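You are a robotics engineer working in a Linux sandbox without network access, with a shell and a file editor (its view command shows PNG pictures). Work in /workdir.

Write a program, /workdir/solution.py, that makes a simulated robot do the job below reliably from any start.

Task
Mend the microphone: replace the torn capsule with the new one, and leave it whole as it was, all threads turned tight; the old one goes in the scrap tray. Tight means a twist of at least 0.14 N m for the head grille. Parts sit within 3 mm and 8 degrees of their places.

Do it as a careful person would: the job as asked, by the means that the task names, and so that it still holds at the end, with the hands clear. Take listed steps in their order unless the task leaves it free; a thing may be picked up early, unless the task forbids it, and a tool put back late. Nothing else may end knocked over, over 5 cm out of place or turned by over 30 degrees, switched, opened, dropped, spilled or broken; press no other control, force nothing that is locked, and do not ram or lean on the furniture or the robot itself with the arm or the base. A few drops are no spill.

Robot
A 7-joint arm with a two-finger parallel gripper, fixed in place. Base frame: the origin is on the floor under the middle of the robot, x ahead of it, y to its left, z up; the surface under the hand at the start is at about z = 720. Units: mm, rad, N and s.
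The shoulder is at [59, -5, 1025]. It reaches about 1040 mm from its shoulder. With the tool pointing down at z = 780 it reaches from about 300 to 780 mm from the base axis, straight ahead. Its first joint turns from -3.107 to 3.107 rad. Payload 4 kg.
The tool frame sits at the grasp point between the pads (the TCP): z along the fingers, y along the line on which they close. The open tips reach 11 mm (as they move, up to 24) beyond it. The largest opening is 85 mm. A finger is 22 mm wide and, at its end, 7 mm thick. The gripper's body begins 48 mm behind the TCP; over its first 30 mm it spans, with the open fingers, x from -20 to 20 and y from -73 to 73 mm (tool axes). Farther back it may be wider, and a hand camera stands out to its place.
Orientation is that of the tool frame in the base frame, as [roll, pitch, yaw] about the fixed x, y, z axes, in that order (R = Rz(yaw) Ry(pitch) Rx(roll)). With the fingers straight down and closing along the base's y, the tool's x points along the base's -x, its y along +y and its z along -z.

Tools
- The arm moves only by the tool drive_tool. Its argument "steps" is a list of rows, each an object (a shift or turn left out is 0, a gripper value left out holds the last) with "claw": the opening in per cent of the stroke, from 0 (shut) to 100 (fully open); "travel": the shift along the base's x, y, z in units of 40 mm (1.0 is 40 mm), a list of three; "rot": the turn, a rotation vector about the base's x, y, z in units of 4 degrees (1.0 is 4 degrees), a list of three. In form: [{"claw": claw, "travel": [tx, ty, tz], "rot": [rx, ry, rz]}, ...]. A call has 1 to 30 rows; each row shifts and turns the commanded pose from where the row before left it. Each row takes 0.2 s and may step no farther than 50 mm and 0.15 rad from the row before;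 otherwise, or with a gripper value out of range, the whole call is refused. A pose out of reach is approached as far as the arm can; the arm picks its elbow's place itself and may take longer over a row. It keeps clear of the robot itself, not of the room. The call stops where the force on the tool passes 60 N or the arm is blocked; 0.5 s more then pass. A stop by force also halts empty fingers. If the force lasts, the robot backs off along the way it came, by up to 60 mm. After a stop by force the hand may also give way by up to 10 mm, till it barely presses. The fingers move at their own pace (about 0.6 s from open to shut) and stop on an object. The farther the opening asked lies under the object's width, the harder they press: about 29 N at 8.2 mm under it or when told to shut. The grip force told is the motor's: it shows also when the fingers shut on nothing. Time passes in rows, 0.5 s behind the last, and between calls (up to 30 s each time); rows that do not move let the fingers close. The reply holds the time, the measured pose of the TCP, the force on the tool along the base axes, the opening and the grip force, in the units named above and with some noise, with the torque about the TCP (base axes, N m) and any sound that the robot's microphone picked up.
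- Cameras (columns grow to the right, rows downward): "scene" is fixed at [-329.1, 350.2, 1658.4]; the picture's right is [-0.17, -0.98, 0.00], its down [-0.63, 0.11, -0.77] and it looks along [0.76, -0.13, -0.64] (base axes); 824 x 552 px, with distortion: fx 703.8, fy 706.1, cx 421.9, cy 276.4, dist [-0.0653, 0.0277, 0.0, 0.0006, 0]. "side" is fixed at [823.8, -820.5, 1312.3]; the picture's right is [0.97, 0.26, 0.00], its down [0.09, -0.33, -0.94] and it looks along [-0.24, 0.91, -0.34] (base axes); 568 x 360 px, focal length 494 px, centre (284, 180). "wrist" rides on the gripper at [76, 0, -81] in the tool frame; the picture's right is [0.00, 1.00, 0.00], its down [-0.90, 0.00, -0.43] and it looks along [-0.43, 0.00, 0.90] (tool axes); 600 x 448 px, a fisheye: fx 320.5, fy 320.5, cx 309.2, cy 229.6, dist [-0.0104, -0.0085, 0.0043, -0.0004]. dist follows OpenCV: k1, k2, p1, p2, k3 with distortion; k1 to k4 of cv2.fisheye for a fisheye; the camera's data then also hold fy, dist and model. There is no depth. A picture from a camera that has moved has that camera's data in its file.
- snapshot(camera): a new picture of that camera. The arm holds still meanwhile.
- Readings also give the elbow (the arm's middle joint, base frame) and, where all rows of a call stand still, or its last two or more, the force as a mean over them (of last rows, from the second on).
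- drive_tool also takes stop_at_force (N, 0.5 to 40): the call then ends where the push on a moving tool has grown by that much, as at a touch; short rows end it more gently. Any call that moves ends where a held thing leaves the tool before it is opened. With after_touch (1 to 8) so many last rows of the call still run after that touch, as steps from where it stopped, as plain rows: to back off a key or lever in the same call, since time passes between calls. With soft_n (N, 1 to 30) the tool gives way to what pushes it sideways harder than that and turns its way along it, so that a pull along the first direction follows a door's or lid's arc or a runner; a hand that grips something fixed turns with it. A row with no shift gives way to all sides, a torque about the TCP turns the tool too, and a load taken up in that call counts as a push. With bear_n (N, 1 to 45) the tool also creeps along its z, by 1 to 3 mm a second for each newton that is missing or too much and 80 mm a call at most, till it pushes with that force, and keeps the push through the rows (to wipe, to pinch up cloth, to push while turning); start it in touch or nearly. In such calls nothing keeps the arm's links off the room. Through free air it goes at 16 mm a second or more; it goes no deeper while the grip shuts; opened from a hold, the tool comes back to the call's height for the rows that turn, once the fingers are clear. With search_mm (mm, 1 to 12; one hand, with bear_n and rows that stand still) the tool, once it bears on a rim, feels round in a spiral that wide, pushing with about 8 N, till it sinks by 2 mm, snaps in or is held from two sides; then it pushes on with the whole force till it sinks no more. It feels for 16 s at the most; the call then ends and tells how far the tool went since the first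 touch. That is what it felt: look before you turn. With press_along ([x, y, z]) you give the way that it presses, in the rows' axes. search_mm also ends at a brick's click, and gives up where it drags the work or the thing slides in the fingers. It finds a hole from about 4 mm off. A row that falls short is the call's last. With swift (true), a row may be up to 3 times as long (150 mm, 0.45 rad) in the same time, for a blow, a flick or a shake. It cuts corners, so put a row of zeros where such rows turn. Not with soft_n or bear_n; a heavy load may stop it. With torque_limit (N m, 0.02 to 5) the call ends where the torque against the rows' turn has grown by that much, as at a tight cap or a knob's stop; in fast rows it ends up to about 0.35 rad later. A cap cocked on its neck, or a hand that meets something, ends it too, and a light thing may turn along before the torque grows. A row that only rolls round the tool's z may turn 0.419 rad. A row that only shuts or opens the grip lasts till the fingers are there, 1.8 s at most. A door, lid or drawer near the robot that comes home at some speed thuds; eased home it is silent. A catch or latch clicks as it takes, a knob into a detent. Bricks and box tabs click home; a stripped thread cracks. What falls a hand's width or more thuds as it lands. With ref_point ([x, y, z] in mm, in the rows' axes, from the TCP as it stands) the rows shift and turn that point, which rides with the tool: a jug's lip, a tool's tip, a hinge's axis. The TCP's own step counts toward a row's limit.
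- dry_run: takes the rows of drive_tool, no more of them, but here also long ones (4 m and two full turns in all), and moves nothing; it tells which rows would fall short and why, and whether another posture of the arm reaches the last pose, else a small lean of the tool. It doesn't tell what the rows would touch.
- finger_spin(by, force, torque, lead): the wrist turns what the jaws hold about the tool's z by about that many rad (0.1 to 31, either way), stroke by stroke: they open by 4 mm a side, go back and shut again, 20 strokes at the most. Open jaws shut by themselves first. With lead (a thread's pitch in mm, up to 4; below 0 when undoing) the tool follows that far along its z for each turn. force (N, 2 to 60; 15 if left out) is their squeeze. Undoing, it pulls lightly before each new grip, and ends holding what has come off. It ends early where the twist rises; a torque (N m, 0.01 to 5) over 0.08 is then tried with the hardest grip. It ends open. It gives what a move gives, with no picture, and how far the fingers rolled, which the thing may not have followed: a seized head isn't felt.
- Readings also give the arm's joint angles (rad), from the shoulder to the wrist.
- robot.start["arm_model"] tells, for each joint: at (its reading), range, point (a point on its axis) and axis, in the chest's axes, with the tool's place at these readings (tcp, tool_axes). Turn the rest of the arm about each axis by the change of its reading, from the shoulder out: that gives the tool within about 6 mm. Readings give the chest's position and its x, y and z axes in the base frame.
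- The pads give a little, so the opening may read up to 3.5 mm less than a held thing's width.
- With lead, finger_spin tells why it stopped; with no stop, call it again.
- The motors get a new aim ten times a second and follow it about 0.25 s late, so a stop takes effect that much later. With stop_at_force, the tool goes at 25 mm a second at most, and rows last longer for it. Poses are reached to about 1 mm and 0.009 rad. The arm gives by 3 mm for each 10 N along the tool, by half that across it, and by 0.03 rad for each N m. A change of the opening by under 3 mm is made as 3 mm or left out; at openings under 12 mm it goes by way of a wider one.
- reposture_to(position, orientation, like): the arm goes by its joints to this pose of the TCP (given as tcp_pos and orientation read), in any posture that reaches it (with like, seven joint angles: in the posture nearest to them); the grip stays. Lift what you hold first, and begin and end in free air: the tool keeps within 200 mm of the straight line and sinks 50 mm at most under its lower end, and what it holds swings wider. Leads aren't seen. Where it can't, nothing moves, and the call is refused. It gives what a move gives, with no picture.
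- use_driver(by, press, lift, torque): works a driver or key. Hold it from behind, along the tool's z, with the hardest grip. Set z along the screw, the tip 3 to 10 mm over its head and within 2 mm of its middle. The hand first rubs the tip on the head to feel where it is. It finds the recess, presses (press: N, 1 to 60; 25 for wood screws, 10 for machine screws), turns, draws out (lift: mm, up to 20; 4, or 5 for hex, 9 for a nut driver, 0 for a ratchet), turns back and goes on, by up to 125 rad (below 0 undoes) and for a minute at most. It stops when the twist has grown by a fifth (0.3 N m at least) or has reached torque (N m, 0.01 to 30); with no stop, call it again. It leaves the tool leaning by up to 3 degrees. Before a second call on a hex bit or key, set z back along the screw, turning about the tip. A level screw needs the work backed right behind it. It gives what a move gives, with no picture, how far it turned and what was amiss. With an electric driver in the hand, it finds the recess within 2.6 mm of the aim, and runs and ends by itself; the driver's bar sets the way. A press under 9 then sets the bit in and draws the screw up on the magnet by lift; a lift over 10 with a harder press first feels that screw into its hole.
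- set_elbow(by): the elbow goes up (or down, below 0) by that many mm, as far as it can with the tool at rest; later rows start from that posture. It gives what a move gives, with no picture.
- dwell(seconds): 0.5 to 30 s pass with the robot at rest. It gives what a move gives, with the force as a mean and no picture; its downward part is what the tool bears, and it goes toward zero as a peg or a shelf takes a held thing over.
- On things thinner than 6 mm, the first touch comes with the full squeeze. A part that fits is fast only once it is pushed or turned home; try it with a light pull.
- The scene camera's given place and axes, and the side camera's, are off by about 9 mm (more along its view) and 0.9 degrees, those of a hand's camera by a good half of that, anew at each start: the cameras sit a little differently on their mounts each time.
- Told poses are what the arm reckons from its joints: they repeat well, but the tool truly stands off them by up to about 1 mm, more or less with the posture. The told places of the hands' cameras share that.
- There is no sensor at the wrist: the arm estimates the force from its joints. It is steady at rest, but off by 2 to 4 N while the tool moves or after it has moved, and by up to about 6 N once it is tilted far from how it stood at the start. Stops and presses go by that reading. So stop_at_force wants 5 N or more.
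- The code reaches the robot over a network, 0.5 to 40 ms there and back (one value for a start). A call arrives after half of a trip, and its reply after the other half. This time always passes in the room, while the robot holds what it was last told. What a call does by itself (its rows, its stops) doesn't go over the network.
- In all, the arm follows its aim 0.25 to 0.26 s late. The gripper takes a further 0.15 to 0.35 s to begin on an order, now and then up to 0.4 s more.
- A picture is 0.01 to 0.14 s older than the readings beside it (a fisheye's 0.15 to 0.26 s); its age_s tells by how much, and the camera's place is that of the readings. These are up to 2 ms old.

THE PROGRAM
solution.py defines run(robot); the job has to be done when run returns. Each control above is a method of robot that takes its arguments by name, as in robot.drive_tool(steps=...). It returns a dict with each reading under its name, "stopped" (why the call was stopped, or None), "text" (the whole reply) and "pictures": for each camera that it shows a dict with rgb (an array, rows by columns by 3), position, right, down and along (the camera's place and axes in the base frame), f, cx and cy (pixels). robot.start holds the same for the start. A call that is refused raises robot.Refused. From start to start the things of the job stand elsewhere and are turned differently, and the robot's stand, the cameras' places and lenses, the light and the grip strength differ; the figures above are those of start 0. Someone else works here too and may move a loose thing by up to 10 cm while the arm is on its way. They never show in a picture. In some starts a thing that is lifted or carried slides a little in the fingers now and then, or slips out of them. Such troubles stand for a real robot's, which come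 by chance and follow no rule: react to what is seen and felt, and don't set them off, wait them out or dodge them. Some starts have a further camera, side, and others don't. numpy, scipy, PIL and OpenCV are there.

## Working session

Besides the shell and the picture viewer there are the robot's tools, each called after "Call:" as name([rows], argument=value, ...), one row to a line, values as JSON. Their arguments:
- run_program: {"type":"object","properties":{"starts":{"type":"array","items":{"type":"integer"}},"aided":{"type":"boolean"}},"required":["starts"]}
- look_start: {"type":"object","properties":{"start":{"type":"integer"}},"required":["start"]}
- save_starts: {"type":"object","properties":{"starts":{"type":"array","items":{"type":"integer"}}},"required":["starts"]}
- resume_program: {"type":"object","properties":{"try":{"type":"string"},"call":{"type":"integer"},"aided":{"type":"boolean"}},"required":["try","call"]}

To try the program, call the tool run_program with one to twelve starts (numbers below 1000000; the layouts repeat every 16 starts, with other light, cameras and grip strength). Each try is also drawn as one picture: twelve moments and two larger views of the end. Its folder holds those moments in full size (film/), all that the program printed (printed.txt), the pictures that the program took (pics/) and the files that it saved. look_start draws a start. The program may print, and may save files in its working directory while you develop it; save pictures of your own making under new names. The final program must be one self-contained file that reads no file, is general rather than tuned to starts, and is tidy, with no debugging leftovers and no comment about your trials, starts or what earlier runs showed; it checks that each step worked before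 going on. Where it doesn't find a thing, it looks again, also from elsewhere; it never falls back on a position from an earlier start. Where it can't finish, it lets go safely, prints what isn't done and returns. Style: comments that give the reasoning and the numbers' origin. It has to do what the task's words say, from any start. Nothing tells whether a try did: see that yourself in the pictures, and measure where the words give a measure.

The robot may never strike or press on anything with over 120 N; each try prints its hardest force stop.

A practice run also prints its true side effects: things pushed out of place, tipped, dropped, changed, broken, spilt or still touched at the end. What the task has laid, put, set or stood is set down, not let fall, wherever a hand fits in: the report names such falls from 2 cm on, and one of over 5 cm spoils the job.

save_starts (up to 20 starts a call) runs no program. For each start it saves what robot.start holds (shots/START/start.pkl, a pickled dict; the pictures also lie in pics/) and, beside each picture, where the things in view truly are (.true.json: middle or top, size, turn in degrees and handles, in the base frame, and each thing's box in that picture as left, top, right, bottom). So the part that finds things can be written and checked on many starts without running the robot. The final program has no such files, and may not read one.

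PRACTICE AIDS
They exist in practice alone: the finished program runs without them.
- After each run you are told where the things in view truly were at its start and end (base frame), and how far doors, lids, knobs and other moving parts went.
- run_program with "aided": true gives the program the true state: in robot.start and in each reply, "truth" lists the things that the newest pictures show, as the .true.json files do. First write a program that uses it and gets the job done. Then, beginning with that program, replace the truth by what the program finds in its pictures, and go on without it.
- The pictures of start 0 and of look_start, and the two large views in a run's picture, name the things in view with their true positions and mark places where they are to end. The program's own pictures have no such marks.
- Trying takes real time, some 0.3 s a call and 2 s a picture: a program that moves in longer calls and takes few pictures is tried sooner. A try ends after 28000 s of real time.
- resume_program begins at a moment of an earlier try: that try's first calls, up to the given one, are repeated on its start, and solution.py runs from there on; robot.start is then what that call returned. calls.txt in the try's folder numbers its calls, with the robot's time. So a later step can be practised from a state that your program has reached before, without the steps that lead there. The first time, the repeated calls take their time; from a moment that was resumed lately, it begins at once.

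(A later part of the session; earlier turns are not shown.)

```bash
cd /workdir; ls; ls dev/c; wc -l dev/c/*.py; cat dev/c/p1_vision.py
```

```text
__pycache__
dev
pics
runs
shots
solution.py
start0
v
build.sh
debug.py
off.py
p1_vision.py
p2_arm.py
p3_job.py
rep.py
w1.py
w2.py
w3.py
w4.py
w5.py
w6.py
w7.py
   59 dev/c/debug.py
   20 dev/c/off.py
  328 dev/c/p1_vision.py
  158 dev/c/p2_arm.py
  510 dev/c/p3_job.py
   22 dev/c/rep.py
   15 dev/c/w1.py
   18 dev/c/w2.py
   18 dev/c/w3.py
   13 dev/c/w4.py
   20 dev/c/w5.py
   30 dev/c/w6.py
    9 dev/c/w7.py
 1220 total
"""Mend the microphone: swap its torn capsule for the new one and close the head again.

The order follows the leaflet: grille off, pop screen off, torn capsule into the tray, new
capsule in, pop screen on, grille on and tight.

Everything stands on a blue board, so things are measured by fitting their known outlines to
their silhouettes against the blue. The same fit on the board's own edge tells how the hand
camera really sits on its mount. Heights are felt. Units: mm, rad, N.
"""
from dataclasses import dataclass, replace

import cv2
import numpy as np
from scipy.optimize import least_squares
from scipy.spatial.transform import Rotation

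UP = np.array([0., 0., 1.])


class Stuck(Exception):
    """A step has failed and there is nothing more to try."""


class Slipped(Exception):
    """The part is no longer between the fingers."""


# ---------------------------------------------------------------- geometry

def wrap(angle, period=2 * np.pi):
    return (angle + period / 2) % period - period / 2


def rot(vector):
    return Rotation.from_rotvec(vector).as_matrix()


def at(xy, z):
    return np.array([xy[0], xy[1], z], float)


def apart(a, b):
    """Level distance between two places."""
    return np.hypot(a[0] - b[0], a[1] - b[1])


def bearing(start, end):
    return np.arctan2(end[1] - start[1], end[0] - start[0])


def pose(p=(0, 0, 0), R=np.eye(3)):
    T = np.eye(4)
    T[:3, :3], T[:3, 3] = R, p
    return T


def standing(place, z):
    """Pose of an upright thing with its foot at height z; place is (x, y, yaw)."""
    return pose(at(place, z), rot(UP * place[2]))


def apply(T, points):
    return points @ T[:3, :3].T + T[:3, 3]


def cylinder(radius, low, high):
    angles = np.arange(48) * np.pi / 24
    return np.array([[radius * np.cos(a), radius * np.sin(a), z] for a in angles for z in (low, high)])


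def box(length, width, low, high):
    return np.array([[x * length / 2, y * width / 2, z] for x in (-1, 1) for y in (-1, 1) for z in (low, high)])


# ---------------------------------------------------------------- the things of the job

@dataclass(frozen=True, eq=False)
class Shape:
    """Convex solids, each given by its corners, about the middle of the thing's foot."""
    solids: list
    round: bool = False
    seen: tuple = (-1, 999)     # only the outline between these heights is used
    edge: str = 'on blue'       # or 'blue' (blue inside) or 'light' (lighter inside)

    @property
    def height(self):
        return max(solid[:, 2].max() for solid in self.solids)

    @property
    def radius(self):
        return max(np.hypot(solid[:, 0], solid[:, 1]).max() for solid in self.solids)


@dataclass(frozen=True, eq=False)
class Part:
    """Something that the hand carries. seat, rim and over are heights in the base frame."""
    name: str
    shape: Shape
    width: float    # between the pads
    squeeze: float  # opening asked for to hold it
    grip: float     # height of the TCP over the part's foot
    top: float      # its top when it is home in the microphone
    seat: float     # its foot when it lies loose in its place
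    rim: float      # its foot when it has missed and stands on what surrounds its place
    over: float     # the top of what it passes over on the way there


# Sizes are those of the things as measured in pictures and by touch.
BOARD_Z = 732.          # a 12 mm board on the table at 720
SOCKET_Z = 858.6
BLOCK_SEAT_Z = 738.     # foot of the new capsule in the slot of its block
TRAY_FLOOR_Z = 736.
THREAD_PITCH = 1.5
THREAD_LENGTH = 6 * np.pi   # three turns from loose to tight

BLUE_FIELD = (509.5, 309.5)     # the board inside its wooden edging
BOARD = Shape([box(*BLUE_FIELD, 0, 0)], edge='blue')
BASE = Shape([cylinder(69.8, 0, 11)], round=True)
SOCKET = Shape([box(26, 16, 0, 0)], edge='light')
BLOCK = Shape([box(60.4, 39.8, 0, 14.8)])
TRAY = Shape([np.vstack([box(101.5, 101.5, 0, 0)] + [cylinder(10.5, 21, 21) + corner for corner in box(90, 90, 0, 0)])])

# A capsule is a disc on edge, on a saddle, on a tab that goes into a 13 x 6 slot.
DISC_Z = 30.
CAPSULE = Shape([cylinder(15.8, -5.1, 5.1)[:, [0, 2, 1]] + UP * DISC_Z, box(17.8, 10.2, 8, 18), box(11.8, 4, 0, 8)])

# 9 mm under the width gives the full squeeze; the light pop screen gets about half of that.
# Capsules are held by the rim, so that nothing touches the diaphragm.
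GRILLE = Part('head grille', Shape([cylinder(27.1, 0, 71.5)], round=True), 54, 45, 50, 911, 843, 850, 903)
SCREEN = Part('pop screen', Shape([cylinder(20.85, 0, 51)], round=True), 42, 38, 36, 903, 851, SOCKET_Z, 896)
TORN = Part('torn capsule', CAPSULE, 32, 22, 39, 896, 850.5, SOCKET_Z, SOCKET_Z)
NEW = Part('new capsule', CAPSULE, 32, 22, 39, 896, 852, SOCKET_Z, SOCKET_Z)


# ---------------------------------------------------------------- seeing

class View:
    """One picture: where points fall in it, and how blue and how dark it is there."""

    BOARD_RATIO = 1.56      # blue over red of the board, relative to that of a grey thing

    def __init__(self, picture, mount=np.eye(4)):
        self.lens = picture
        axes = np.c_[picture['right'], picture['down'], picture['along']]
        self.told = np.linalg.inv(pose(picture['position'], axes))
        self.camera = mount @ self.told
        r, g, b = cv2.split(cv2.GaussianBlur(picture['rgb'].astype(np.float32), (0, 0), 0.7))
        # The board is the only large cyan thing, and serves as the reference for the colour cast.
        cyan = (g > 1.03 * r) & (b > 1.03 * g) & (b > 60)
        shown = cyan.sum() > 2000
        grey = np.median(b[cyan] / r[cyan].clip(1)) / self.BOARD_RATIO if shown else 0.88
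        excess = b - grey * r
        self.cyan = cyan.astype(np.float32)
        # Linear in the colours, so that an edge is found at its middle; about 1 on the board.
        self.blue = excess / (np.median(excess[cyan]) if shown else 45.)
        # Independent of brightness, so that shadows on the board still count as board.
        self.board = (excess / (b + 6) > 0.6 * (1 - 1 / self.BOARD_RATIO)).astype(np.float32)
        self.dark = 1 - (r + g + b) / 450
        self.green = g / (r + g + b + 1)

    def project(self, points):
        """Pixels of points given in the camera's frame."""
        lens = self.lens
        k = lens.get('dist', np.zeros(5))
        aside = np.hypot(points[..., 0], points[..., 1]) + 1e-9
        angle = np.arctan2(aside, points[..., 2])
        # Angles are capped just outside the picture, before the polynomials fold back.
        if lens.get('model') == 'fisheye':
            t = np.minimum(angle, 1.5)
            out = t * (1 + k[0] * t**2 + k[1] * t**4 + k[2] * t**6 + k[3] * t**8)
        else:
            t = np.tan(np.minimum(angle, 0.8))
            out = t * (1 + k[0] * t**2 + k[1] * t**4)
        focal = [lens['f'], lens.get('fy', lens['f'])]
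        return points[..., :2] * (out / aside)[..., None] * focal + [lens['cx'], lens['cy']]

    @staticmethod
    def sample(image, pixels):
        pixels = pixels.astype(np.float32)
        return cv2.remap(image, pixels[..., 0], pixels[..., 1], cv2.INTER_LINEAR, borderValue=np.nan)

    def under(self, image, points):
        """The image's values at a grid of points in the base frame; 0 outside the picture."""
        return np.nan_to_num(self.sample(image, self.project(apply(self.camera, points))))


def outline(view, T, shape):
    """Points of the shape's silhouette, 3 px apart, with their pixels and outward normals.

    T takes the shape's frame to the camera's.
    """
    eye = np.linalg.inv(T)[:3, 3]

    def flat(points):
        return ((points - eye)[:, :2] / np.maximum(eye[2] - points[:, 2:], 1.)).astype(np.float32)

    hulls = [solid[cv2.convexHull(flat(solid), returnPoints=False)[:, 0]] for solid in shape.solids]
    points, tangents = [], []
    for hull in hulls:
        loop = np.vstack([hull, hull[:1]])
        sides = np.linalg.norm(np.diff(view.project(apply(T, loop)), axis=0), axis=1) + 1e-6
        way = np.r_[0, np.cumsum(sides)]
        marks = np.arange(1.5, way[-1], 3.)
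        i = np.searchsorted(way, marks) - 1
        along = loop[i + 1] - loop[i]
        found = loop[i] + along * ((marks - way[i]) / sides[i])[:, None]
        keep = (shape.seen[0] < found[:, 2]) & (found[:, 2] < shape.seen[1])
        for other in hulls:
            if other is not hull:
                corners = flat(other)
                edges, rays = np.roll(corners, -1, 0) - corners, flat(found)[:, None] - corners
                keep &= (edges[:, 0] * rays[..., 1] < edges[:, 1] * rays[..., 0]).any(1)
        points.append(found[keep])
        tangents.append(along[keep] / np.linalg.norm(along[keep], axis=1, keepdims=True))
    points, tangents = np.vstack(points), np.vstack(tangents)
    pixels = view.project(apply(T, points))
    step = view.project(apply(T, points + 0.1 * tangents)) - pixels
    return points, pixels, np.c_[-step[:, 1], step[:, 0]] / (np.linalg.norm(step, axis=1, keepdims=True) + 1e-9)


def nearest_edges(view, shape, pixels, normals, reach):
    """The picture's edge points within reach (px) of the outline's, and which were found."""
    across = np.arange(-reach - 3, reach + 3.1, 0.5)
    normals = -normals if shape.edge == 'blue' else normals
    lines = pixels[:, None] + normals[:, None] * across[:, None]
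    tone = view.sample(view.dark if shape.edge == 'light' else view.blue, lines)
    rise = np.nan_to_num(tone[:, 8:-4] - tone[:, 4:-8])     # over 2 px
    across = across[6:-6]
    peak = np.zeros(rise.shape, bool)
    peak[:, 1:-1] = (rise[:, 1:-1] >= rise[:, :-2]) & (rise[:, 1:-1] > rise[:, 2:])
    if shape.edge != 'light':
        peak &= view.sample(view.board, lines)[:, 12:] > 0.5    # board 3 px beyond the edge
    # Among strong edges the nearest wins; a parabola gives its place between the samples.
    score = peak * np.minimum(rise, 0.5) * (1 - 0.6 * (across / reach)**2)
    row, i = np.arange(len(pixels)), score.argmax(1).clip(1, len(across) - 2)
    bend = np.minimum(rise[row, i - 1] - 2 * rise[row, i] + rise[row, i + 1], -1e-6)
    offset = across[i] + 0.25 * (rise[row, i - 1] - rise[row, i + 1]) / bend
    return pixels + normals * offset[:, None], score[row, i] > 0.08


def fit(shape, model, guess, spread, reaches=(12, 6, 3, 2.5)):
    """Adjust the numbers in guess till the shape's outline lies on the pictures' edges.

    model(numbers) lists (view, pose of the shape in that camera); spread says how far each
    number may be off. Returns the numbers and the share of the outline that is within 1 px.
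    """
    guess, spread = np.array(guess, float), np.array(spread, float)
    change = np.zeros(len(guess))

    def misses(change):
        return np.concatenate([((view.project(apply(T, points)) - edges) * normals).sum(1)
                               for (view, T), (points, edges, normals) in zip(model(guess + change * spread), pairs)])

    def cost(change):
        # The logarithm keeps edges that belong to other things from pulling the fit away.
        miss = misses(change) * 5 / reach
        return np.r_[0.5 * np.sign(miss) * np.sqrt(np.log1p(miss**2)), change]

    for reach in reaches:
        pairs, total = [], 0
        for view, T in model(guess + change * spread):
            points, pixels, normals = outline(view, T, shape)
            if not len(points):
                return guess, 0.
            edges, found = nearest_edges(view, shape, pixels, normals, reach)
            pairs.append((points[found], edges[found], normals[found]))
            total += len(points)
        change = least_squares(cost, change, max_nfev=12).x
    return guess + change * spread, (np.abs(misses(change)) < 1).sum() / total


def fit_standing(shape, views, guess, z=BOARD_Z, spread=10., reaches=(12, 6, 3, 2.5)):
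    """Place (x, y, yaw) of an upright thing near the guess, and how well it is seen."""
    def model(place):
        return [(view, view.camera @ standing(place, z)) for view in views]
    return fit(shape, model, guess, [spread, spread, 1e-6 if shape.round else 0.15], reaches)


def fit_turned(shape, views, xy, z):
    """As fit_standing, for a thing whose middle is known but not its yaw."""
    fits = [fit_standing(shape, views, at(xy, yaw), z, 0.3, (4, 2.5)) for yaw in np.arange(0, np.pi, np.pi / 12)]
    return fit_standing(shape, views, max(fits, key=lambda result: result[1])[0], z, 1., (3, 2.5))


def grid(length, width, cell):
    """Points of a level rectangle about the origin, indexed [x, y]."""
    x, y = np.mgrid[-length / 2:length / 2 + 0.1:cell, -width / 2:width / 2 + 0.1:cell]
    return np.dstack([x, y, 0 * x])


def blue_patch(views):
    """Place (x, y, yaw) and size of the largest cyan patch at the board's height, or None."""
    points = grid(1200, 2000, 5) + [600, 0, BOARD_Z]    # all that the arm can reach
    mask = np.any([view.under(view.cyan, points) > 0.5 for view in views], axis=0).astype(np.uint8)
    count, labels, stats, _ = cv2.connectedComponentsWithStats(cv2.morphologyEx(mask, cv2.MORPH_OPEN, np.ones((5, 5))))
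    areas = stats[1:, cv2.CC_STAT_AREA] * 5**2
    if count < 2 or areas.max() < 0.15 * np.prod(BLUE_FIELD):
        return None
    middle, (a, b), angle = cv2.minAreaRect(points[labels == 1 + areas.argmax()][:, :2].astype(np.float32))
    return at(middle, np.radians(angle if a > b else angle + 90)), np.array([max(a, b), min(a, b)])


def footprints(shape, views, board):
    """The likeliest places (x, y, yaw) of an upright thing anywhere on the board, best first.

    A spot is taken if no view shows blue through it, neither at the board nor at the thing's
    height. The thing is where taken spots fill its footprint and free ones surround it.
    """
    cell = 2.
    points = apply(standing(board, BOARD_Z), grid(*np.add(BLUE_FIELD, 60), cell))
    free = np.any([view.under(view.board, points + UP * z) > 0.5 for view in views for z in (0, shape.height)], axis=0)
    size = 2 * cell * np.ceil((shape.radius + 10) / cell)
    hull = cv2.convexHull(np.vstack(shape.solids)[:, :2].astype(np.float32))[:, 0]
    sides = np.roll(hull, -1, 0) - hull
    normals = np.c_[sides[:, 1], -sides[:, 0]] / np.linalg.norm(sides, axis=1, keepdims=True)
    yaws = [0.] if shape.round else np.arange(0, np.pi, np.pi / 18)
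    scores = []
    for yaw in yaws:
        local = (grid(size, size, cell) @ rot(UP * yaw))[..., :2]
        outside = (local @ normals.T - (hull * normals).sum(1)).max(2)
        inner, rim = outside < -2, (2 < outside) & (outside < 9)    # 2 mm allow for blur
        scores.append(cv2.filter2D((~free).astype(np.float32), -1, inner / inner.sum() - rim / rim.sum()))
    scores, places = np.array(scores), []
    for _ in range(3):
        k, i, j = np.unravel_index(scores.argmax(), scores.shape)
        places.append(at(points[i, j], board[2] + yaws[k]))
        scores[:, apart(points.T, points[i, j]).T < shape.radius] = -1
    return places
```

```bash
cd /workdir; cat dev/c/p2_arm.py
```

```text
# ---------------------------------------------------------------- moving

SHOULDER = np.array([60., 0., 1025.])
WRIST_BACK = 310.       # from the TCP to the wrist, after the arm's model
WRIST_REACH = 722.      # upper arm and forearm add up to 735; the elbow stays a little bent
TIPS = 24.              # how far the shut fingertips reach beyond the TCP
CRUISE = 970.           # TCP height at which the hand and the longest part clear the microphone


def azimuth(p):
    return bearing(SHOULDER, p)


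def down(heading, lean=(0, 0, 0)):
    """Fingers down, the camera's side toward heading, then tipped by the rotation vector lean."""
    return rot(lean) @ rot(UP * heading) @ np.diag([1., -1., -1.])


def heading_and_lean(R):
    axis = np.cross(-UP, R[:, 2])
    lean = axis / (np.linalg.norm(axis) + 1e-12) * np.arctan2(np.linalg.norm(axis), -R[2, 2])
    x = rot(-lean) @ R[:, 0]
    return np.arctan2(x[1], x[0]), lean


def within_reach(p, R, axis=None):
    """R, leaned outward just enough for the wrist to reach; about the given axis if there is one."""
    outward = np.array([np.sin(azimuth(p)), -np.cos(azimuth(p)), 0.])
    axis = outward if axis is None else axis * np.sign(axis @ outward)
    for angle in np.arange(0, 0.7, 0.01):
        leaned = rot(axis * angle) @ R
        if np.linalg.norm(p - WRIST_BACK * leaned[:, 2] - SHOULDER) <= WRIST_REACH:
            return leaned
    raise Stuck('the place is out of reach')


class Arm:
    """Moves in terms of poses, and watches over what the fingers hold."""

    def __init__(self, robot):
        self.robot = robot
        self.empty_gap = None   # while a part is held: the opening that means it is gone
        self.take_reading(robot.start)
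        self.aim_here()

    def take_reading(self, reading):
        self.p = np.array(reading['tcp_pos'], float)
        self.R = Rotation.from_euler('xyz', reading['orientation']).as_matrix()
        self.gap = reading['finger_gap']

    def aim_here(self):
        """Rows are steps from the commanded pose; take that to be where the tool is now."""
        self.aim_p, self.aim_R = self.p, self.R

    @property
    def tool(self):
        return pose(self.p, self.R)

    @property
    def heading(self):
        return heading_and_lean(self.R)[0]

    def drive(self, rows, **options):
        """Run the rows; False if they were stopped."""
        reading = self.robot.drive_tool(steps=rows, **options)
        self.take_reading(reading)
        if reading['stopped']:
            self.aim_here()
        if self.empty_gap is not None and self.gap < self.empty_gap:
            self.empty_gap = None
            raise Slipped
        return not reading['stopped']

    def try_move(self, p, R=None, step=30., turn=0.145, **options):
        """Go straight to a pose in rows of step mm and turn rad; False if stopped on the way.

        Faster turns than that would make the arm swing its elbow down.
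        """
        p0, (h0, lean0) = self.aim_p, heading_and_lean(self.aim_R)
        h1, lean1 = heading_and_lean(self.aim_R if R is None else R)
        # The last joint's angle is heading less azimuth: never turn through its end stop.
        h0, h1 = azimuth(p0) + wrap(h0 - azimuth(p0)), azimuth(p) + wrap(h1 - azimuth(p))
        count = max(1, np.linalg.norm(p - p0) / step, np.hypot(h1 - h0, np.linalg.norm(lean1 - lean0)) / turn)
        shares = np.r_[np.linspace(0, 1, int(np.ceil(count)) + 1), 1, 1]    # two rows to settle
        way = [(p0 + (p - p0) * t, down(h0 + (h1 - h0) * t, lean0 + (lean1 - lean0) * t)) for t in shares]
        rows = [dict(travel=((b[0] - a[0]) / 40).tolist(),
                     rot=(Rotation.from_matrix(b[1] @ a[1].T).as_rotvec(degrees=True) / 4).tolist())
                for a, b in zip(way, way[1:])]
        for first in range(0, len(rows), 30):
            self.aim_p, self.aim_R = way[min(first + 30, len(rows))]
            if not self.drive(rows[first:first + 30], **options):
                return False
        return True

    def move(self, p, R=None, **options):
        if not self.try_move(p, R, **options):
            raise Stuck('the hand met something on its way')

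    def rise(self, z, step=30.):
        p = at(self.aim_p, max(z, self.aim_p[2]))
        self.move(p, within_reach(p, self.aim_R), step=step)

    def trim(self, tolerance=0.4):
        """Poses are reached to about 1 mm; drive out what is left."""
        p, R = self.aim_p, self.aim_R
        for _ in range(4):
            miss, turn = self.p - p, Rotation.from_matrix(self.R @ R.T).magnitude()
            if np.hypot(*miss[:2]) < tolerance and abs(miss[2]) < 1.2 and turn < 0.01:
                break
            self.aim_here()
            self.move(p, R)

    def sink(self, z):
        """Go down to z, ready to stop at anything in the way; False if there was something."""
        return self.try_move(at(self.aim_p, z), step=5, stop_at_force=9)

    def touch(self, z):
        """Go down till something is touched, at about z; the last stretch at 10 mm a second."""
        return not (self.sink(min(z + 8, self.aim_p[2]))
                    and self.try_move(at(self.aim_p, z - 10), step=2, stop_at_force=7))

    def press(self, force):
        """Bear down for 4 s on what is touched, and come free of it again."""
        self.drive([{}] * 20, bear_n=force)
        # The arm gives, so the commanded pose has sunk up to 25 mm under the tool.
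        self.move(self.aim_p + UP * 45, step=6)
        self.aim_here()

    def travel(self, p, R):
        """Go to a pose over the board, by way of the cruising height unless it is next door."""
        R = within_reach(p, R)
        turn = Rotation.from_matrix(R @ self.aim_R.T).magnitude()
        if apart(p, self.aim_p) > 15 or turn > 0.3:
            self.rise(CRUISE)
            above = at(p, max(p[2], CRUISE))
            self.move(above, within_reach(above, R))
        self.move(p, R, step=15)

    def repost(self, p, heading):
        """Go to a pose with the elbow up and the forearm untwisted."""
        like = [azimuth(p), 0.6, 0., 1.3, 0., 1.3, wrap(heading - azimuth(p))]
        angles = Rotation.from_matrix(within_reach(p, down(heading))).as_euler('xyz')
        reading = self.robot.reposture_to(position=p.tolist(), orientation=angles.tolist(), like=[float(q) for q in like])
        self.take_reading(reading)
        self.aim_here()

    def jaws(self, opening):
        self.empty_gap = None
        self.drive([dict(claw=min(opening / 0.85, 100.))] * 4)

    def grasp(self, part):
        """Shut on the part, and make sure that it is the part that stopped the fingers."""
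        self.jaws(part.squeeze)
        if abs(self.gap - part.width) > 2.5:
            raise Slipped
        self.empty_gap = part.squeeze + 1.5
```

```bash
cd /workdir; cat dev/c/p3_job.py
```

```text
# ---------------------------------------------------------------- the job

WELL_SEEN = 0.45    # share of an outline that is found where the thing is; elsewhere it stays under 0.35
TWIST = 2.          # a stroke runs from -2 to 2 rad of the last joint
TRIES = 5

# The hand from above, as circles: x and y in the tool's frame, radius, height over the TCP.
HAND = [(0, 40, 16, -20), (0, -40, 16, -20), (0, 52, 24, 15), (0, -52, 24, 15), (0, 0, 50, 60), (76, 0, 40, 50)]

# Where to aim, in mm along and across the hand's heading, when a part does not go in at once.
SEARCH = [(0, 0), (0, 0), (0.9, 0), (-0.9, 0), (0, 0.7), (0, -0.7), (1.8, 0), (-1.8, 0)]


def beside(xy, heading, along, across=0.):
    return np.array(xy[:2]) + rot(UP * heading)[:2, :2] @ [along, across]


class Job:
    def __init__(self, robot):
        self.robot, self.arm = robot, Arm(robot)
        self.mount = np.eye(4)  # correction of the hand camera's told pose
        self.place = {}         # shape -> (x, y, yaw) of what stands on the board
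        self.spot = {}          # part -> where it was parked
        self.top = {}           # part -> TCP height when the fingertips felt it home in the microphone
        self.undone = 0.        # how far the grille has been turned back
        self.socket_yaw = 0.
        self.hold = None        # pose of the held part in the tool's frame
        self.held = None

    # ------------------------------------------------------------ finding things

    def look(self):
        return View(self.robot.snapshot(camera='wrist')['pictures']['wrist'], self.mount)

    def look_round(self, xy):
        """Four pictures from high above a place; the fingers hide something else in each."""
        twists = np.linspace(TWIST, -TWIST, 4) * np.sign(wrap(self.arm.heading - azimuth(self.arm.p)))
        views = []
        for twist in twists:
            self.arm.travel(at(xy, 1000), down(azimuth(xy) + twist))    # the leaflet's top is at 985
            views.append(self.look())
        return views

    def board_in_sight(self):
        """Rough place of the board, from the first pictures or else from looking about."""
        patch = blue_patch([View(picture) for picture in self.robot.start['pictures'].values()])
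        for direction in (0, 0.7, -0.7, 1.3, -1.3):
            if patch is not None:
                break
            self.arm.repost(at(beside(SHOULDER, direction, 480), 1120), direction + np.pi / 2)
            scene = View(self.robot.snapshot(camera='scene')['pictures']['scene'])
            patch = blue_patch([self.look(), scene])
        if patch is None:
            raise Stuck('the blue board is not to be seen')
        return patch[0]

    def survey(self):
        """Measure the board and with it the camera's mount, then find what stands on the board."""
        def model(numbers):
            shifted = pose(numbers[:3], rot(numbers[3:6]))
            return [(view, shifted @ view.told @ standing(numbers[6:], BOARD_Z)) for view in views]

        board = self.board_in_sight()
        self.arm.repost(at(beside(board, azimuth(board), -60), 1060), azimuth(board) + TWIST)
        for _ in range(3):
            views = self.look_round(board)
            board = (blue_patch(views) or [board])[0]
            # The mount is told to be off by about 5 mm and half a degree.
            numbers, seen = fit(BOARD, model, np.r_[np.zeros(6), board],
                                [5, 5, 5, 0.01, 0.01, 0.01, 10, 10, 0.03], (20, 12, 6, 3, 2.5))
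            if seen > WELL_SEEN:
                break
        else:
            raise Stuck('the edge of the board is not to be seen')
        self.mount, self.board = pose(numbers[:3], rot(numbers[3:6])), numbers[6:]
        for view in views:
            view.camera = self.mount @ view.told
        for shape, name in (BASE, 'microphone'), (TRAY, 'scrap tray'), (BLOCK, 'block with the new capsule'):
            if not (self.spot_in(shape, views) or self.search(shape)):
                raise Stuck(f'the {name} is not to be seen')

    def spot_in(self, shape, views):
        """Find a thing anywhere on the board in these pictures, and note its place."""
        fits = [fit_standing(shape, views, guess) for guess in footprints(shape, views, self.board)]
        place, seen = max(fits, key=lambda result: result[1])
        if seen > WELL_SEEN:
            self.place[shape] = place
        return seen > WELL_SEEN

    def search(self, shape):
        """Look for a thing from above its last place, the board's middle and either end."""
        stands = [self.place[shape]] if shape in self.place else []
        stands += [beside(self.board, self.board[2], along) for along in (0, 130, -130)]
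        for xy in stands:
            views = self.look_round(xy)
            if self.spot_in(shape, views) or any(self.spot_in(shape, [view]) for view in views):
                return True
        return False

    def hover(self, shape, z, heading, aside=(0, 0)):
        """Stand over a thing, and follow it till a picture from there shows it in its place.

        Someone may move it while the arm is on its way. heading() may depend on its place.
        """
        for _ in range(TRIES):
            expected = self.place[shape]
            self.arm.travel(at(beside(expected, heading(), *aside), z), down(heading()))
            view = self.look()
            place, seen = fit_standing(shape, [view], expected)
            if seen > WELL_SEEN:
                self.place[shape] = place
                if apart(place, expected) < 8:
                    return view
            elif not self.search(shape):
                break
        raise Stuck('a thing is no longer to be seen on the board')

    def find_socket(self, view):
        """Note how the socket is turned; returns its place, or None if it isn't seen well."""
        place, seen = fit_turned(SOCKET, [view], self.place[BASE], SOCKET_Z)
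        if seen < 0.35 or apart(place, self.place[BASE]) > 2.5:     # a capsule in it hides nearly half
            return None
        self.socket_yaw = place[2]
        return place

    # ------------------------------------------------------------ room for the hand

    def obstacles(self, besides=None):
        """What stands on the board, as (place, radius, top); the block counts with its capsule."""
        things = [(place, shape.radius, BOARD_Z + (52 if shape is BLOCK else shape.height))
                  for shape, place in self.place.items() if shape is not besides]
        return things + [(self.place[BASE], GRILLE.shape.radius, GRILLE.seat + GRILLE.shape.height)]

    def clear_heading(self, xy, z, besides):
        """The heading with 25 mm of room round the hand, or the most there is, and the least twist."""
        def worth(heading):
            room = [apart(beside(xy, heading, x, y), place) - r - radius
                    for x, y, r, above in HAND for place, radius, top in self.obstacles(besides) if z + above < top]
            return min(room + [25]) - abs(heading - azimuth(xy))
        return max(azimuth(xy) + np.linspace(-TWIST, TWIST, 17), key=worth)

    def free_spot(self, part):
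        """A place near the microphone with room for the hand, on the robot's side of the board."""
        def worth(xy):
            room = [apart(xy, place) - radius - (115 if top > 900 else 85) for place, radius, top in self.obstacles(part.shape)]
            return min(room + [0]) - 0.05 * apart(xy, self.place[BASE]) - 0.02 * apart(xy, SHOULDER)
        spots = apply(standing(self.board, 0), grid(*np.subtract(BLUE_FIELD, 120), 10))
        return max(spots.reshape(-1, 3)[:, :2], key=worth)

    def head_heading(self, part):
        """How the hand stands over the microphone with this part.

        For a capsule the fingers close along the socket. With a round part the camera, which
        looks back under the hand, is to have the vacant parking place behind the part's foot.
        """
        middle = self.place[BASE]
        if not part.shape.round:
            return azimuth(middle) + wrap(self.socket_yaw + np.pi / 2 - azimuth(middle), np.pi)
        if part not in self.spot:
            self.spot[part] = self.free_spot(part)
        return azimuth(middle) + np.clip(wrap(bearing(self.spot[part], middle) - azimuth(middle)), -TWIST, TWIST)

    # ------------------------------------------------------------ picking up and putting down

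    def grip(self, part, xy, foot, heading):
        """From just above, take the part that stands at xy with its foot at that height."""
        arm, p = self.arm, at(xy, foot + part.grip)
        arm.jaws(part.width + 20)
        # Leaning about the closing line leaves the pads square to the part.
        R = within_reach(p + UP * 25, down(heading), down(heading)[:, 1])
        arm.move(at(p, arm.aim_p[2]), within_reach(at(p, arm.aim_p[2]), R))
        if not arm.try_move(p + UP * 25, R, step=5, stop_at_force=9):
            raise Slipped
        arm.trim()
        if not arm.sink(p[2]):
            raise Slipped
        arm.grasp(part)
        self.note_hold(part, xy, foot)

    def note_hold(self, part, xy, foot):
        """The pads turn a part square to themselves, so its own x is the closing line."""
        self.held = part
        self.hold = np.linalg.inv(self.arm.tool) @ standing(at(xy, self.arm.heading - np.pi / 2), foot)

    def holding_at(self, xy, foot, heading):
        """Position and orientation of the tool that stand the held part upright there."""
        T = standing(at(xy, heading - np.pi / 2), foot) @ np.linalg.inv(self.hold)
        return T[:3, 3], T[:3, :3]

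    @property
    def foot(self):
        return (self.arm.tool @ self.hold)[2, 3]

    def measure_hold(self, view):
        """See how the part has slid in the fingers, by its lower end against the blue.

        A capsule also rolls between the pads, about the axis of its disc. How far a part has
        slid along the fingers can't be seen well; fit_on feels that.
        """
        part, tool = self.held, view.camera @ self.arm.tool

        def slid(numbers):
            rolled = pose(UP * DISC_Z, rot([0, numbers[2], 0])) @ pose(-UP * DISC_Z)
            return pose(at(numbers, 0)) @ self.hold @ rolled

        lower_end = replace(part.shape, seen=(-1, 13 if part.shape.round else 24))
        numbers, seen = fit(lower_end, lambda numbers: [(view, tool @ slid(numbers))],
                            [0, 0, 0], [3, 1.5, 1e-6 if part.shape.round else 0.1])
        if seen > WELL_SEEN:
            self.hold = slid(numbers)
        return seen > WELL_SEEN

    def lift(self, clear):
        """Draw the held part straight up, slowly until its foot is clear of the given height."""
        arm = self.arm
        arm.move(arm.aim_p + UP * (clear + 6 - self.foot), step=4)
        arm.rise(CRUISE, step=20)

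    def release(self):
        self.arm.jaws(self.held.width + 20)
        self.held = None

    def set_down(self, xy, floor, heading):
        """Stand the held part on a surface; False if it met something higher and is still held."""
        arm = self.arm
        arm.travel(*self.holding_at(xy, floor + 90, heading))   # no thing but the microphone is that high
        if not arm.touch(arm.p[2] + floor - self.foot) or abs(self.foot - floor) > 6:
            return False
        self.release()
        return True

    def park(self, part):
        """Stand a round part on the board, and see that it stays standing."""
        for _ in range(3):
            spot = self.spot[part] = self.free_spot(part)
            heading = self.clear_heading(spot, BOARD_Z + part.grip, part.shape)
            if self.set_down(spot, BOARD_Z, heading):
                self.place[part.shape] = at(spot, 0)
                self.hover_parked(part)
                return
            views = self.look_round(self.board)
            for shape in list(self.place):
                self.spot_in(shape, views)
        raise Stuck(f'there is no room for the {part.name}')

    def hover_parked(self, part):
        def heading():
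            return self.clear_heading(self.place[part.shape], BOARD_Z + part.grip, part.shape)
        self.hover(part.shape, BOARD_Z + part.shape.height + 50, heading)
        return heading()

    def pick_parked(self, part):
        heading = self.hover_parked(part)
        self.grip(part, self.place[part.shape], BOARD_Z, heading)
        del self.place[part.shape]
        self.lift(BOARD_Z)

    def pick_from_head(self, part):
        self.hover(BASE, CRUISE - 20, lambda: self.head_heading(part))
        self.grip(part, self.place[BASE], part.seat, self.head_heading(part))
        self.lift(part.over)

    def carry(self, part, pick, put):
        """Pick a part up and put it somewhere; if it slips, find it and start over."""
        for _ in range(TRIES):
            try:
                if part.shape in self.place:
                    self.pick_parked(part)
                else:
                    pick(part)
                return put(part)
            except Slipped:
                self.held = None
                self.arm.jaws(85)
                self.arm.rise(CRUISE)
                # If it isn't on the board, it has dropped back to where it was lifted from.
                if part.shape.round:
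                    self.spot_in(part.shape, self.look_round(self.board))
        raise Stuck(f'the {part.name} does not stay in the fingers')

    # ------------------------------------------------------------ work on the microphone

    def feel_top(self, part):
        """Rest the shut fingertips on top of the part in the microphone; returns the TCP's height."""
        arm = self.arm
        arm.rise(CRUISE - 10)
        arm.jaws(85)
        self.hover(BASE, CRUISE - 10, lambda: self.head_heading(part))
        arm.jaws(0)
        arm.move(at(self.place[BASE], part.top + TIPS + 20), down(self.head_heading(part)))
        arm.trim(0.7)
        if not arm.touch(part.top + TIPS + 2) or abs(arm.p[2] - TIPS - part.top) > 8:
            raise Stuck(f'the {part.name} is not on the microphone')
        return arm.p[2]

    def note_top(self, part):
        """Remember how high a part sits, to tell later whether it is home again."""
        self.top[part] = self.feel_top(part)
        self.arm.rise(CRUISE - 20)
        self.arm.jaws(85)

    def press_home(self, part, force):
        """Push a fit home with the fingertips. It has 1.4 mm to go, so half of that tells."""
        for push in force, force + 6, None:
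            home = self.feel_top(part) < self.top[part] + 0.7
            if home or push is None:
                break
            self.arm.press(push)
        self.arm.rise(CRUISE)
        self.arm.jaws(85)
        if not home:
            raise Stuck(f'the {part.name} does not go home')

    def look_past(self, part):
        """One picture of both the held part and its place; returns that place and the heading.

        Errors of the camera's mount then cancel. The hand stands back, so that the camera is
        nearly over the microphone and the board lies behind the part's foot.
        """
        for aside in (-45, 0), (-45, 30), (-45, -30), (-70, 0), (-25, 0):
            view = self.hover(BASE, part.over + 16 + part.grip, lambda: self.head_heading(part), aside)
            place = self.place[BASE] if part.shape.round else self.find_socket(view)
            if place is not None and self.measure_hold(view):
                return place, self.head_heading(part)
        raise Stuck(f'the {part.name} or its place is not to be seen')

    def lower_into(self, part, aside):
        """Lower the held part at its place, or a little beside it; returns the foot's height."""
        arm = self.arm
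        place, heading = self.look_past(part)
        xy = beside(place, heading, *aside)
        p, R = self.holding_at(xy, part.over + 12, heading)
        arm.move(p, within_reach(p, R), step=10)
        arm.trim(0.7)
        p, R = self.holding_at(xy, part.rim + 5, heading)
        if arm.try_move(p, R, step=5, stop_at_force=9):
            arm.trim()
            arm.touch(p[2] + part.seat - part.rim - 5)
        return self.foot

    def fit_on(self, part):
        """Put the held part in its place on the microphone and let go; False if it won't go in."""
        # A capsule let go on top of the socket would fall off. So it first touches the frame
        # beside the slot on purpose: then a drop into the slot can't be mistaken.
        trial = [] if part.shape.round else [(0, 9.5)]
        for aside in trial + SEARCH:
            foot = self.lower_into(part, aside)
            if aside not in trial and foot < (part.seat + part.rim) / 2:
                self.release()
                return True
            if abs(foot - part.rim) < 5:    # standing on the rim shows how far it has slid along the fingers
                self.hold = self.hold @ pose(UP * (part.rim - foot))
            self.arm.move(at(self.arm.aim_p, part.over + 16 + part.grip), step=8)
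        return False

    def put_on(self, part):
        if self.fit_on(part):
            return
        if not part.shape.round:
            raise Stuck(f'the {part.name} does not go in')
        self.park(part)     # and start again with a fresh grip
        raise Slipped

    def stroke(self, z, way, **options):
        """Take the grille anew and turn it, following the thread; way is 1 to undo, -1 to do up.

        Returns the angle turned, and whether the stroke ran to its end.
        """
        arm, xy = self.arm, self.place[BASE]
        start = azimuth(xy) - way * TWIST
        arm.jaws(GRILLE.width + 14)
        arm.move(at(xy, z), down(start))
        arm.trim(0.5)
        arm.grasp(GRILLE)
        ran = arm.try_move(at(xy, z + way * TWIST / np.pi * THREAD_PITCH), down(start + 2 * way * TWIST), **options)
        return TWIST + way * wrap(arm.heading - azimuth(xy)), ran

    def unscrew(self, part):
        """Turn the grille back till a light pull lifts it, and lift it off."""
        arm = self.arm
        self.hover(BASE, CRUISE - 20, lambda: azimuth(self.place[BASE]) - TWIST)
        tight = part.seat - THREAD_PITCH * THREAD_LENGTH / (2 * np.pi)

        def foot():
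            return min(tight + THREAD_PITCH * self.undone / (2 * np.pi), part.seat)

        self.grip(part, self.place[BASE], foot(), azimuth(self.place[BASE]) - TWIST)
        while self.undone < 3 * THREAD_LENGTH:
            self.undone += self.stroke(foot() + part.grip, 1)[0]
            if self.undone > THREAD_LENGTH + 1:     # the fingers roll a little in each stroke
                self.note_hold(part, self.place[BASE], part.seat)
                if arm.try_move(arm.aim_p + UP * 12, step=3, stop_at_force=7):
                    return self.lift(part.over)
        self.release()
        raise Stuck('the grille does not come off its thread')

    def screw_tight(self):
        """Turn the grille down to the end of its thread; True if it met the twist there.

        The job asks for 0.14 N m. The arm's estimate wanders by 0.15, so the turn ends at 0.5,
        which is still half of what would turn the microphone on the board.
        """
        turned, z = 0., GRILLE.seat + GRILLE.grip - 1
        while turned < 2 * THREAD_LENGTH:
            near_end = turned + 2 * TWIST > THREAD_LENGTH - 1
            sunk = THREAD_PITCH * min(turned, THREAD_LENGTH) / (2 * np.pi)
            angle, ran = self.stroke(z - sunk, -1, turn=0.05 if near_end else 0.145, torque_limit=0.5)
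            turned += angle
            if not ran and angle < 0.5:     # stopped again right after a fresh grip
                break
        self.arm.jaws(GRILLE.width + 20)
        return turned < 2 * THREAD_LENGTH

    # ------------------------------------------------------------ the steps

    def remove_grille(self):
        self.note_top(GRILLE)
        self.carry(GRILLE, self.unscrew, self.park)

    def remove_screen(self):
        self.note_top(SCREEN)
        self.carry(SCREEN, self.pick_from_head, self.park)

    def scrap_capsule(self):
        # The socket's near edge shows under the capsule from any side.
        for twist in 0, 1, -1, 2:
            if self.find_socket(self.hover(BASE, CRUISE - 35, lambda: azimuth(self.place[BASE]) + twist)) is not None:
                break
        else:
            raise Stuck('the socket is not to be seen')
        self.note_top(TORN)
        self.top[NEW] = self.top[TORN]
        self.carry(TORN, self.pick_from_head, self.put_in_tray)

    def put_in_tray(self, part):
        def heading():
            return self.clear_heading(self.place[TRAY], TRAY_FLOOR_Z + part.grip, TRAY)

        # From 60 mm back the camera is over the tray and sees all of it.
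        self.hover(TRAY, 900, heading, (-60, 0))
        if not self.set_down(self.place[TRAY], TRAY_FLOOR_Z, heading()):
            raise Stuck('something is in the way in the tray')
        view = self.hover(TRAY, 900, heading, (-60, 0))
        tint = view.under(view.green, apply(standing(self.place[TRAY], TRAY_FLOOR_Z + 6), grid(90, 90, 1)))
        if (np.abs(tint - np.median(tint)) > 0.07).sum() < 150:    # mm2; the capsule shows 300 or more
            raise Stuck('the torn capsule is not to be seen in the tray')

    def pick_new(self, part):
        def heading():
            # Of the two ways round, the one that needs the smaller turn to the socket.
            over_socket = self.head_heading(part)
            return over_socket + wrap(self.place[BLOCK][2] + np.pi / 2 - over_socket, np.pi)

        self.hover(BLOCK, BLOCK_SEAT_Z + part.grip + 55, heading)
        self.grip(part, self.place[BLOCK], BLOCK_SEAT_Z, heading())
        self.lift(BOARD_Z + BLOCK.height)

    def fit_capsule(self):
        self.carry(NEW, self.pick_new, self.put_on)
        self.press_home(NEW, 28)    # it takes about 21 N

    def refit_screen(self):
        self.carry(SCREEN, self.pick_from_head, self.put_on)
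        self.press_home(SCREEN, 18)     # it takes about 11 N

    def refit_grille(self):
        for _ in range(3):
            self.carry(GRILLE, self.unscrew, self.put_on)
            tight = self.screw_tight()
            if tight and self.feel_top(GRILLE) < self.top[GRILLE] + THREAD_PITCH / 2:
                return
            self.undone = 0.    # it has not run down its thread: off with it, and on again
            self.arm.rise(CRUISE)
        raise Stuck('the grille does not go down tight')

    def stand_clear(self):
        """Put down whatever is still held, and take the open hand up and away."""
        arm = self.arm
        if self.held is not None and arm.empty_gap is not None:
            spot = self.free_spot(self.held)
            self.set_down(spot, BOARD_Z, self.clear_heading(spot, BOARD_Z + self.held.grip, None))
        if arm.gap > 5:
            arm.jaws(85)
        arm.rise(1020)
        arm.jaws(85)


def run(robot):
    job = Job(robot)
    steps = [('find the things on the board', job.survey),
             ('unscrew the head grille', job.remove_grille),
             ('take off the pop screen', job.remove_screen),
             ('put the torn capsule in the scrap tray', job.scrap_capsule),
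             ('fit the new capsule', job.fit_capsule),
             ('put the pop screen back', job.refit_screen),
             ('screw the head grille on tight', job.refit_grille)]
    troubles = (Stuck, Slipped, robot.Refused)
    try:
        while steps:
            steps[0][1]()
            steps.pop(0)
        print('The microphone is mended.')
    except troubles as trouble:
        print(f'Stopped: {trouble}. Not done: ' + '; '.join(name for name, _ in steps) + '.')
    try:
        job.stand_clear()
    except troubles as trouble:
        print(f'The hand could not stand clear: {trouble}.')
```

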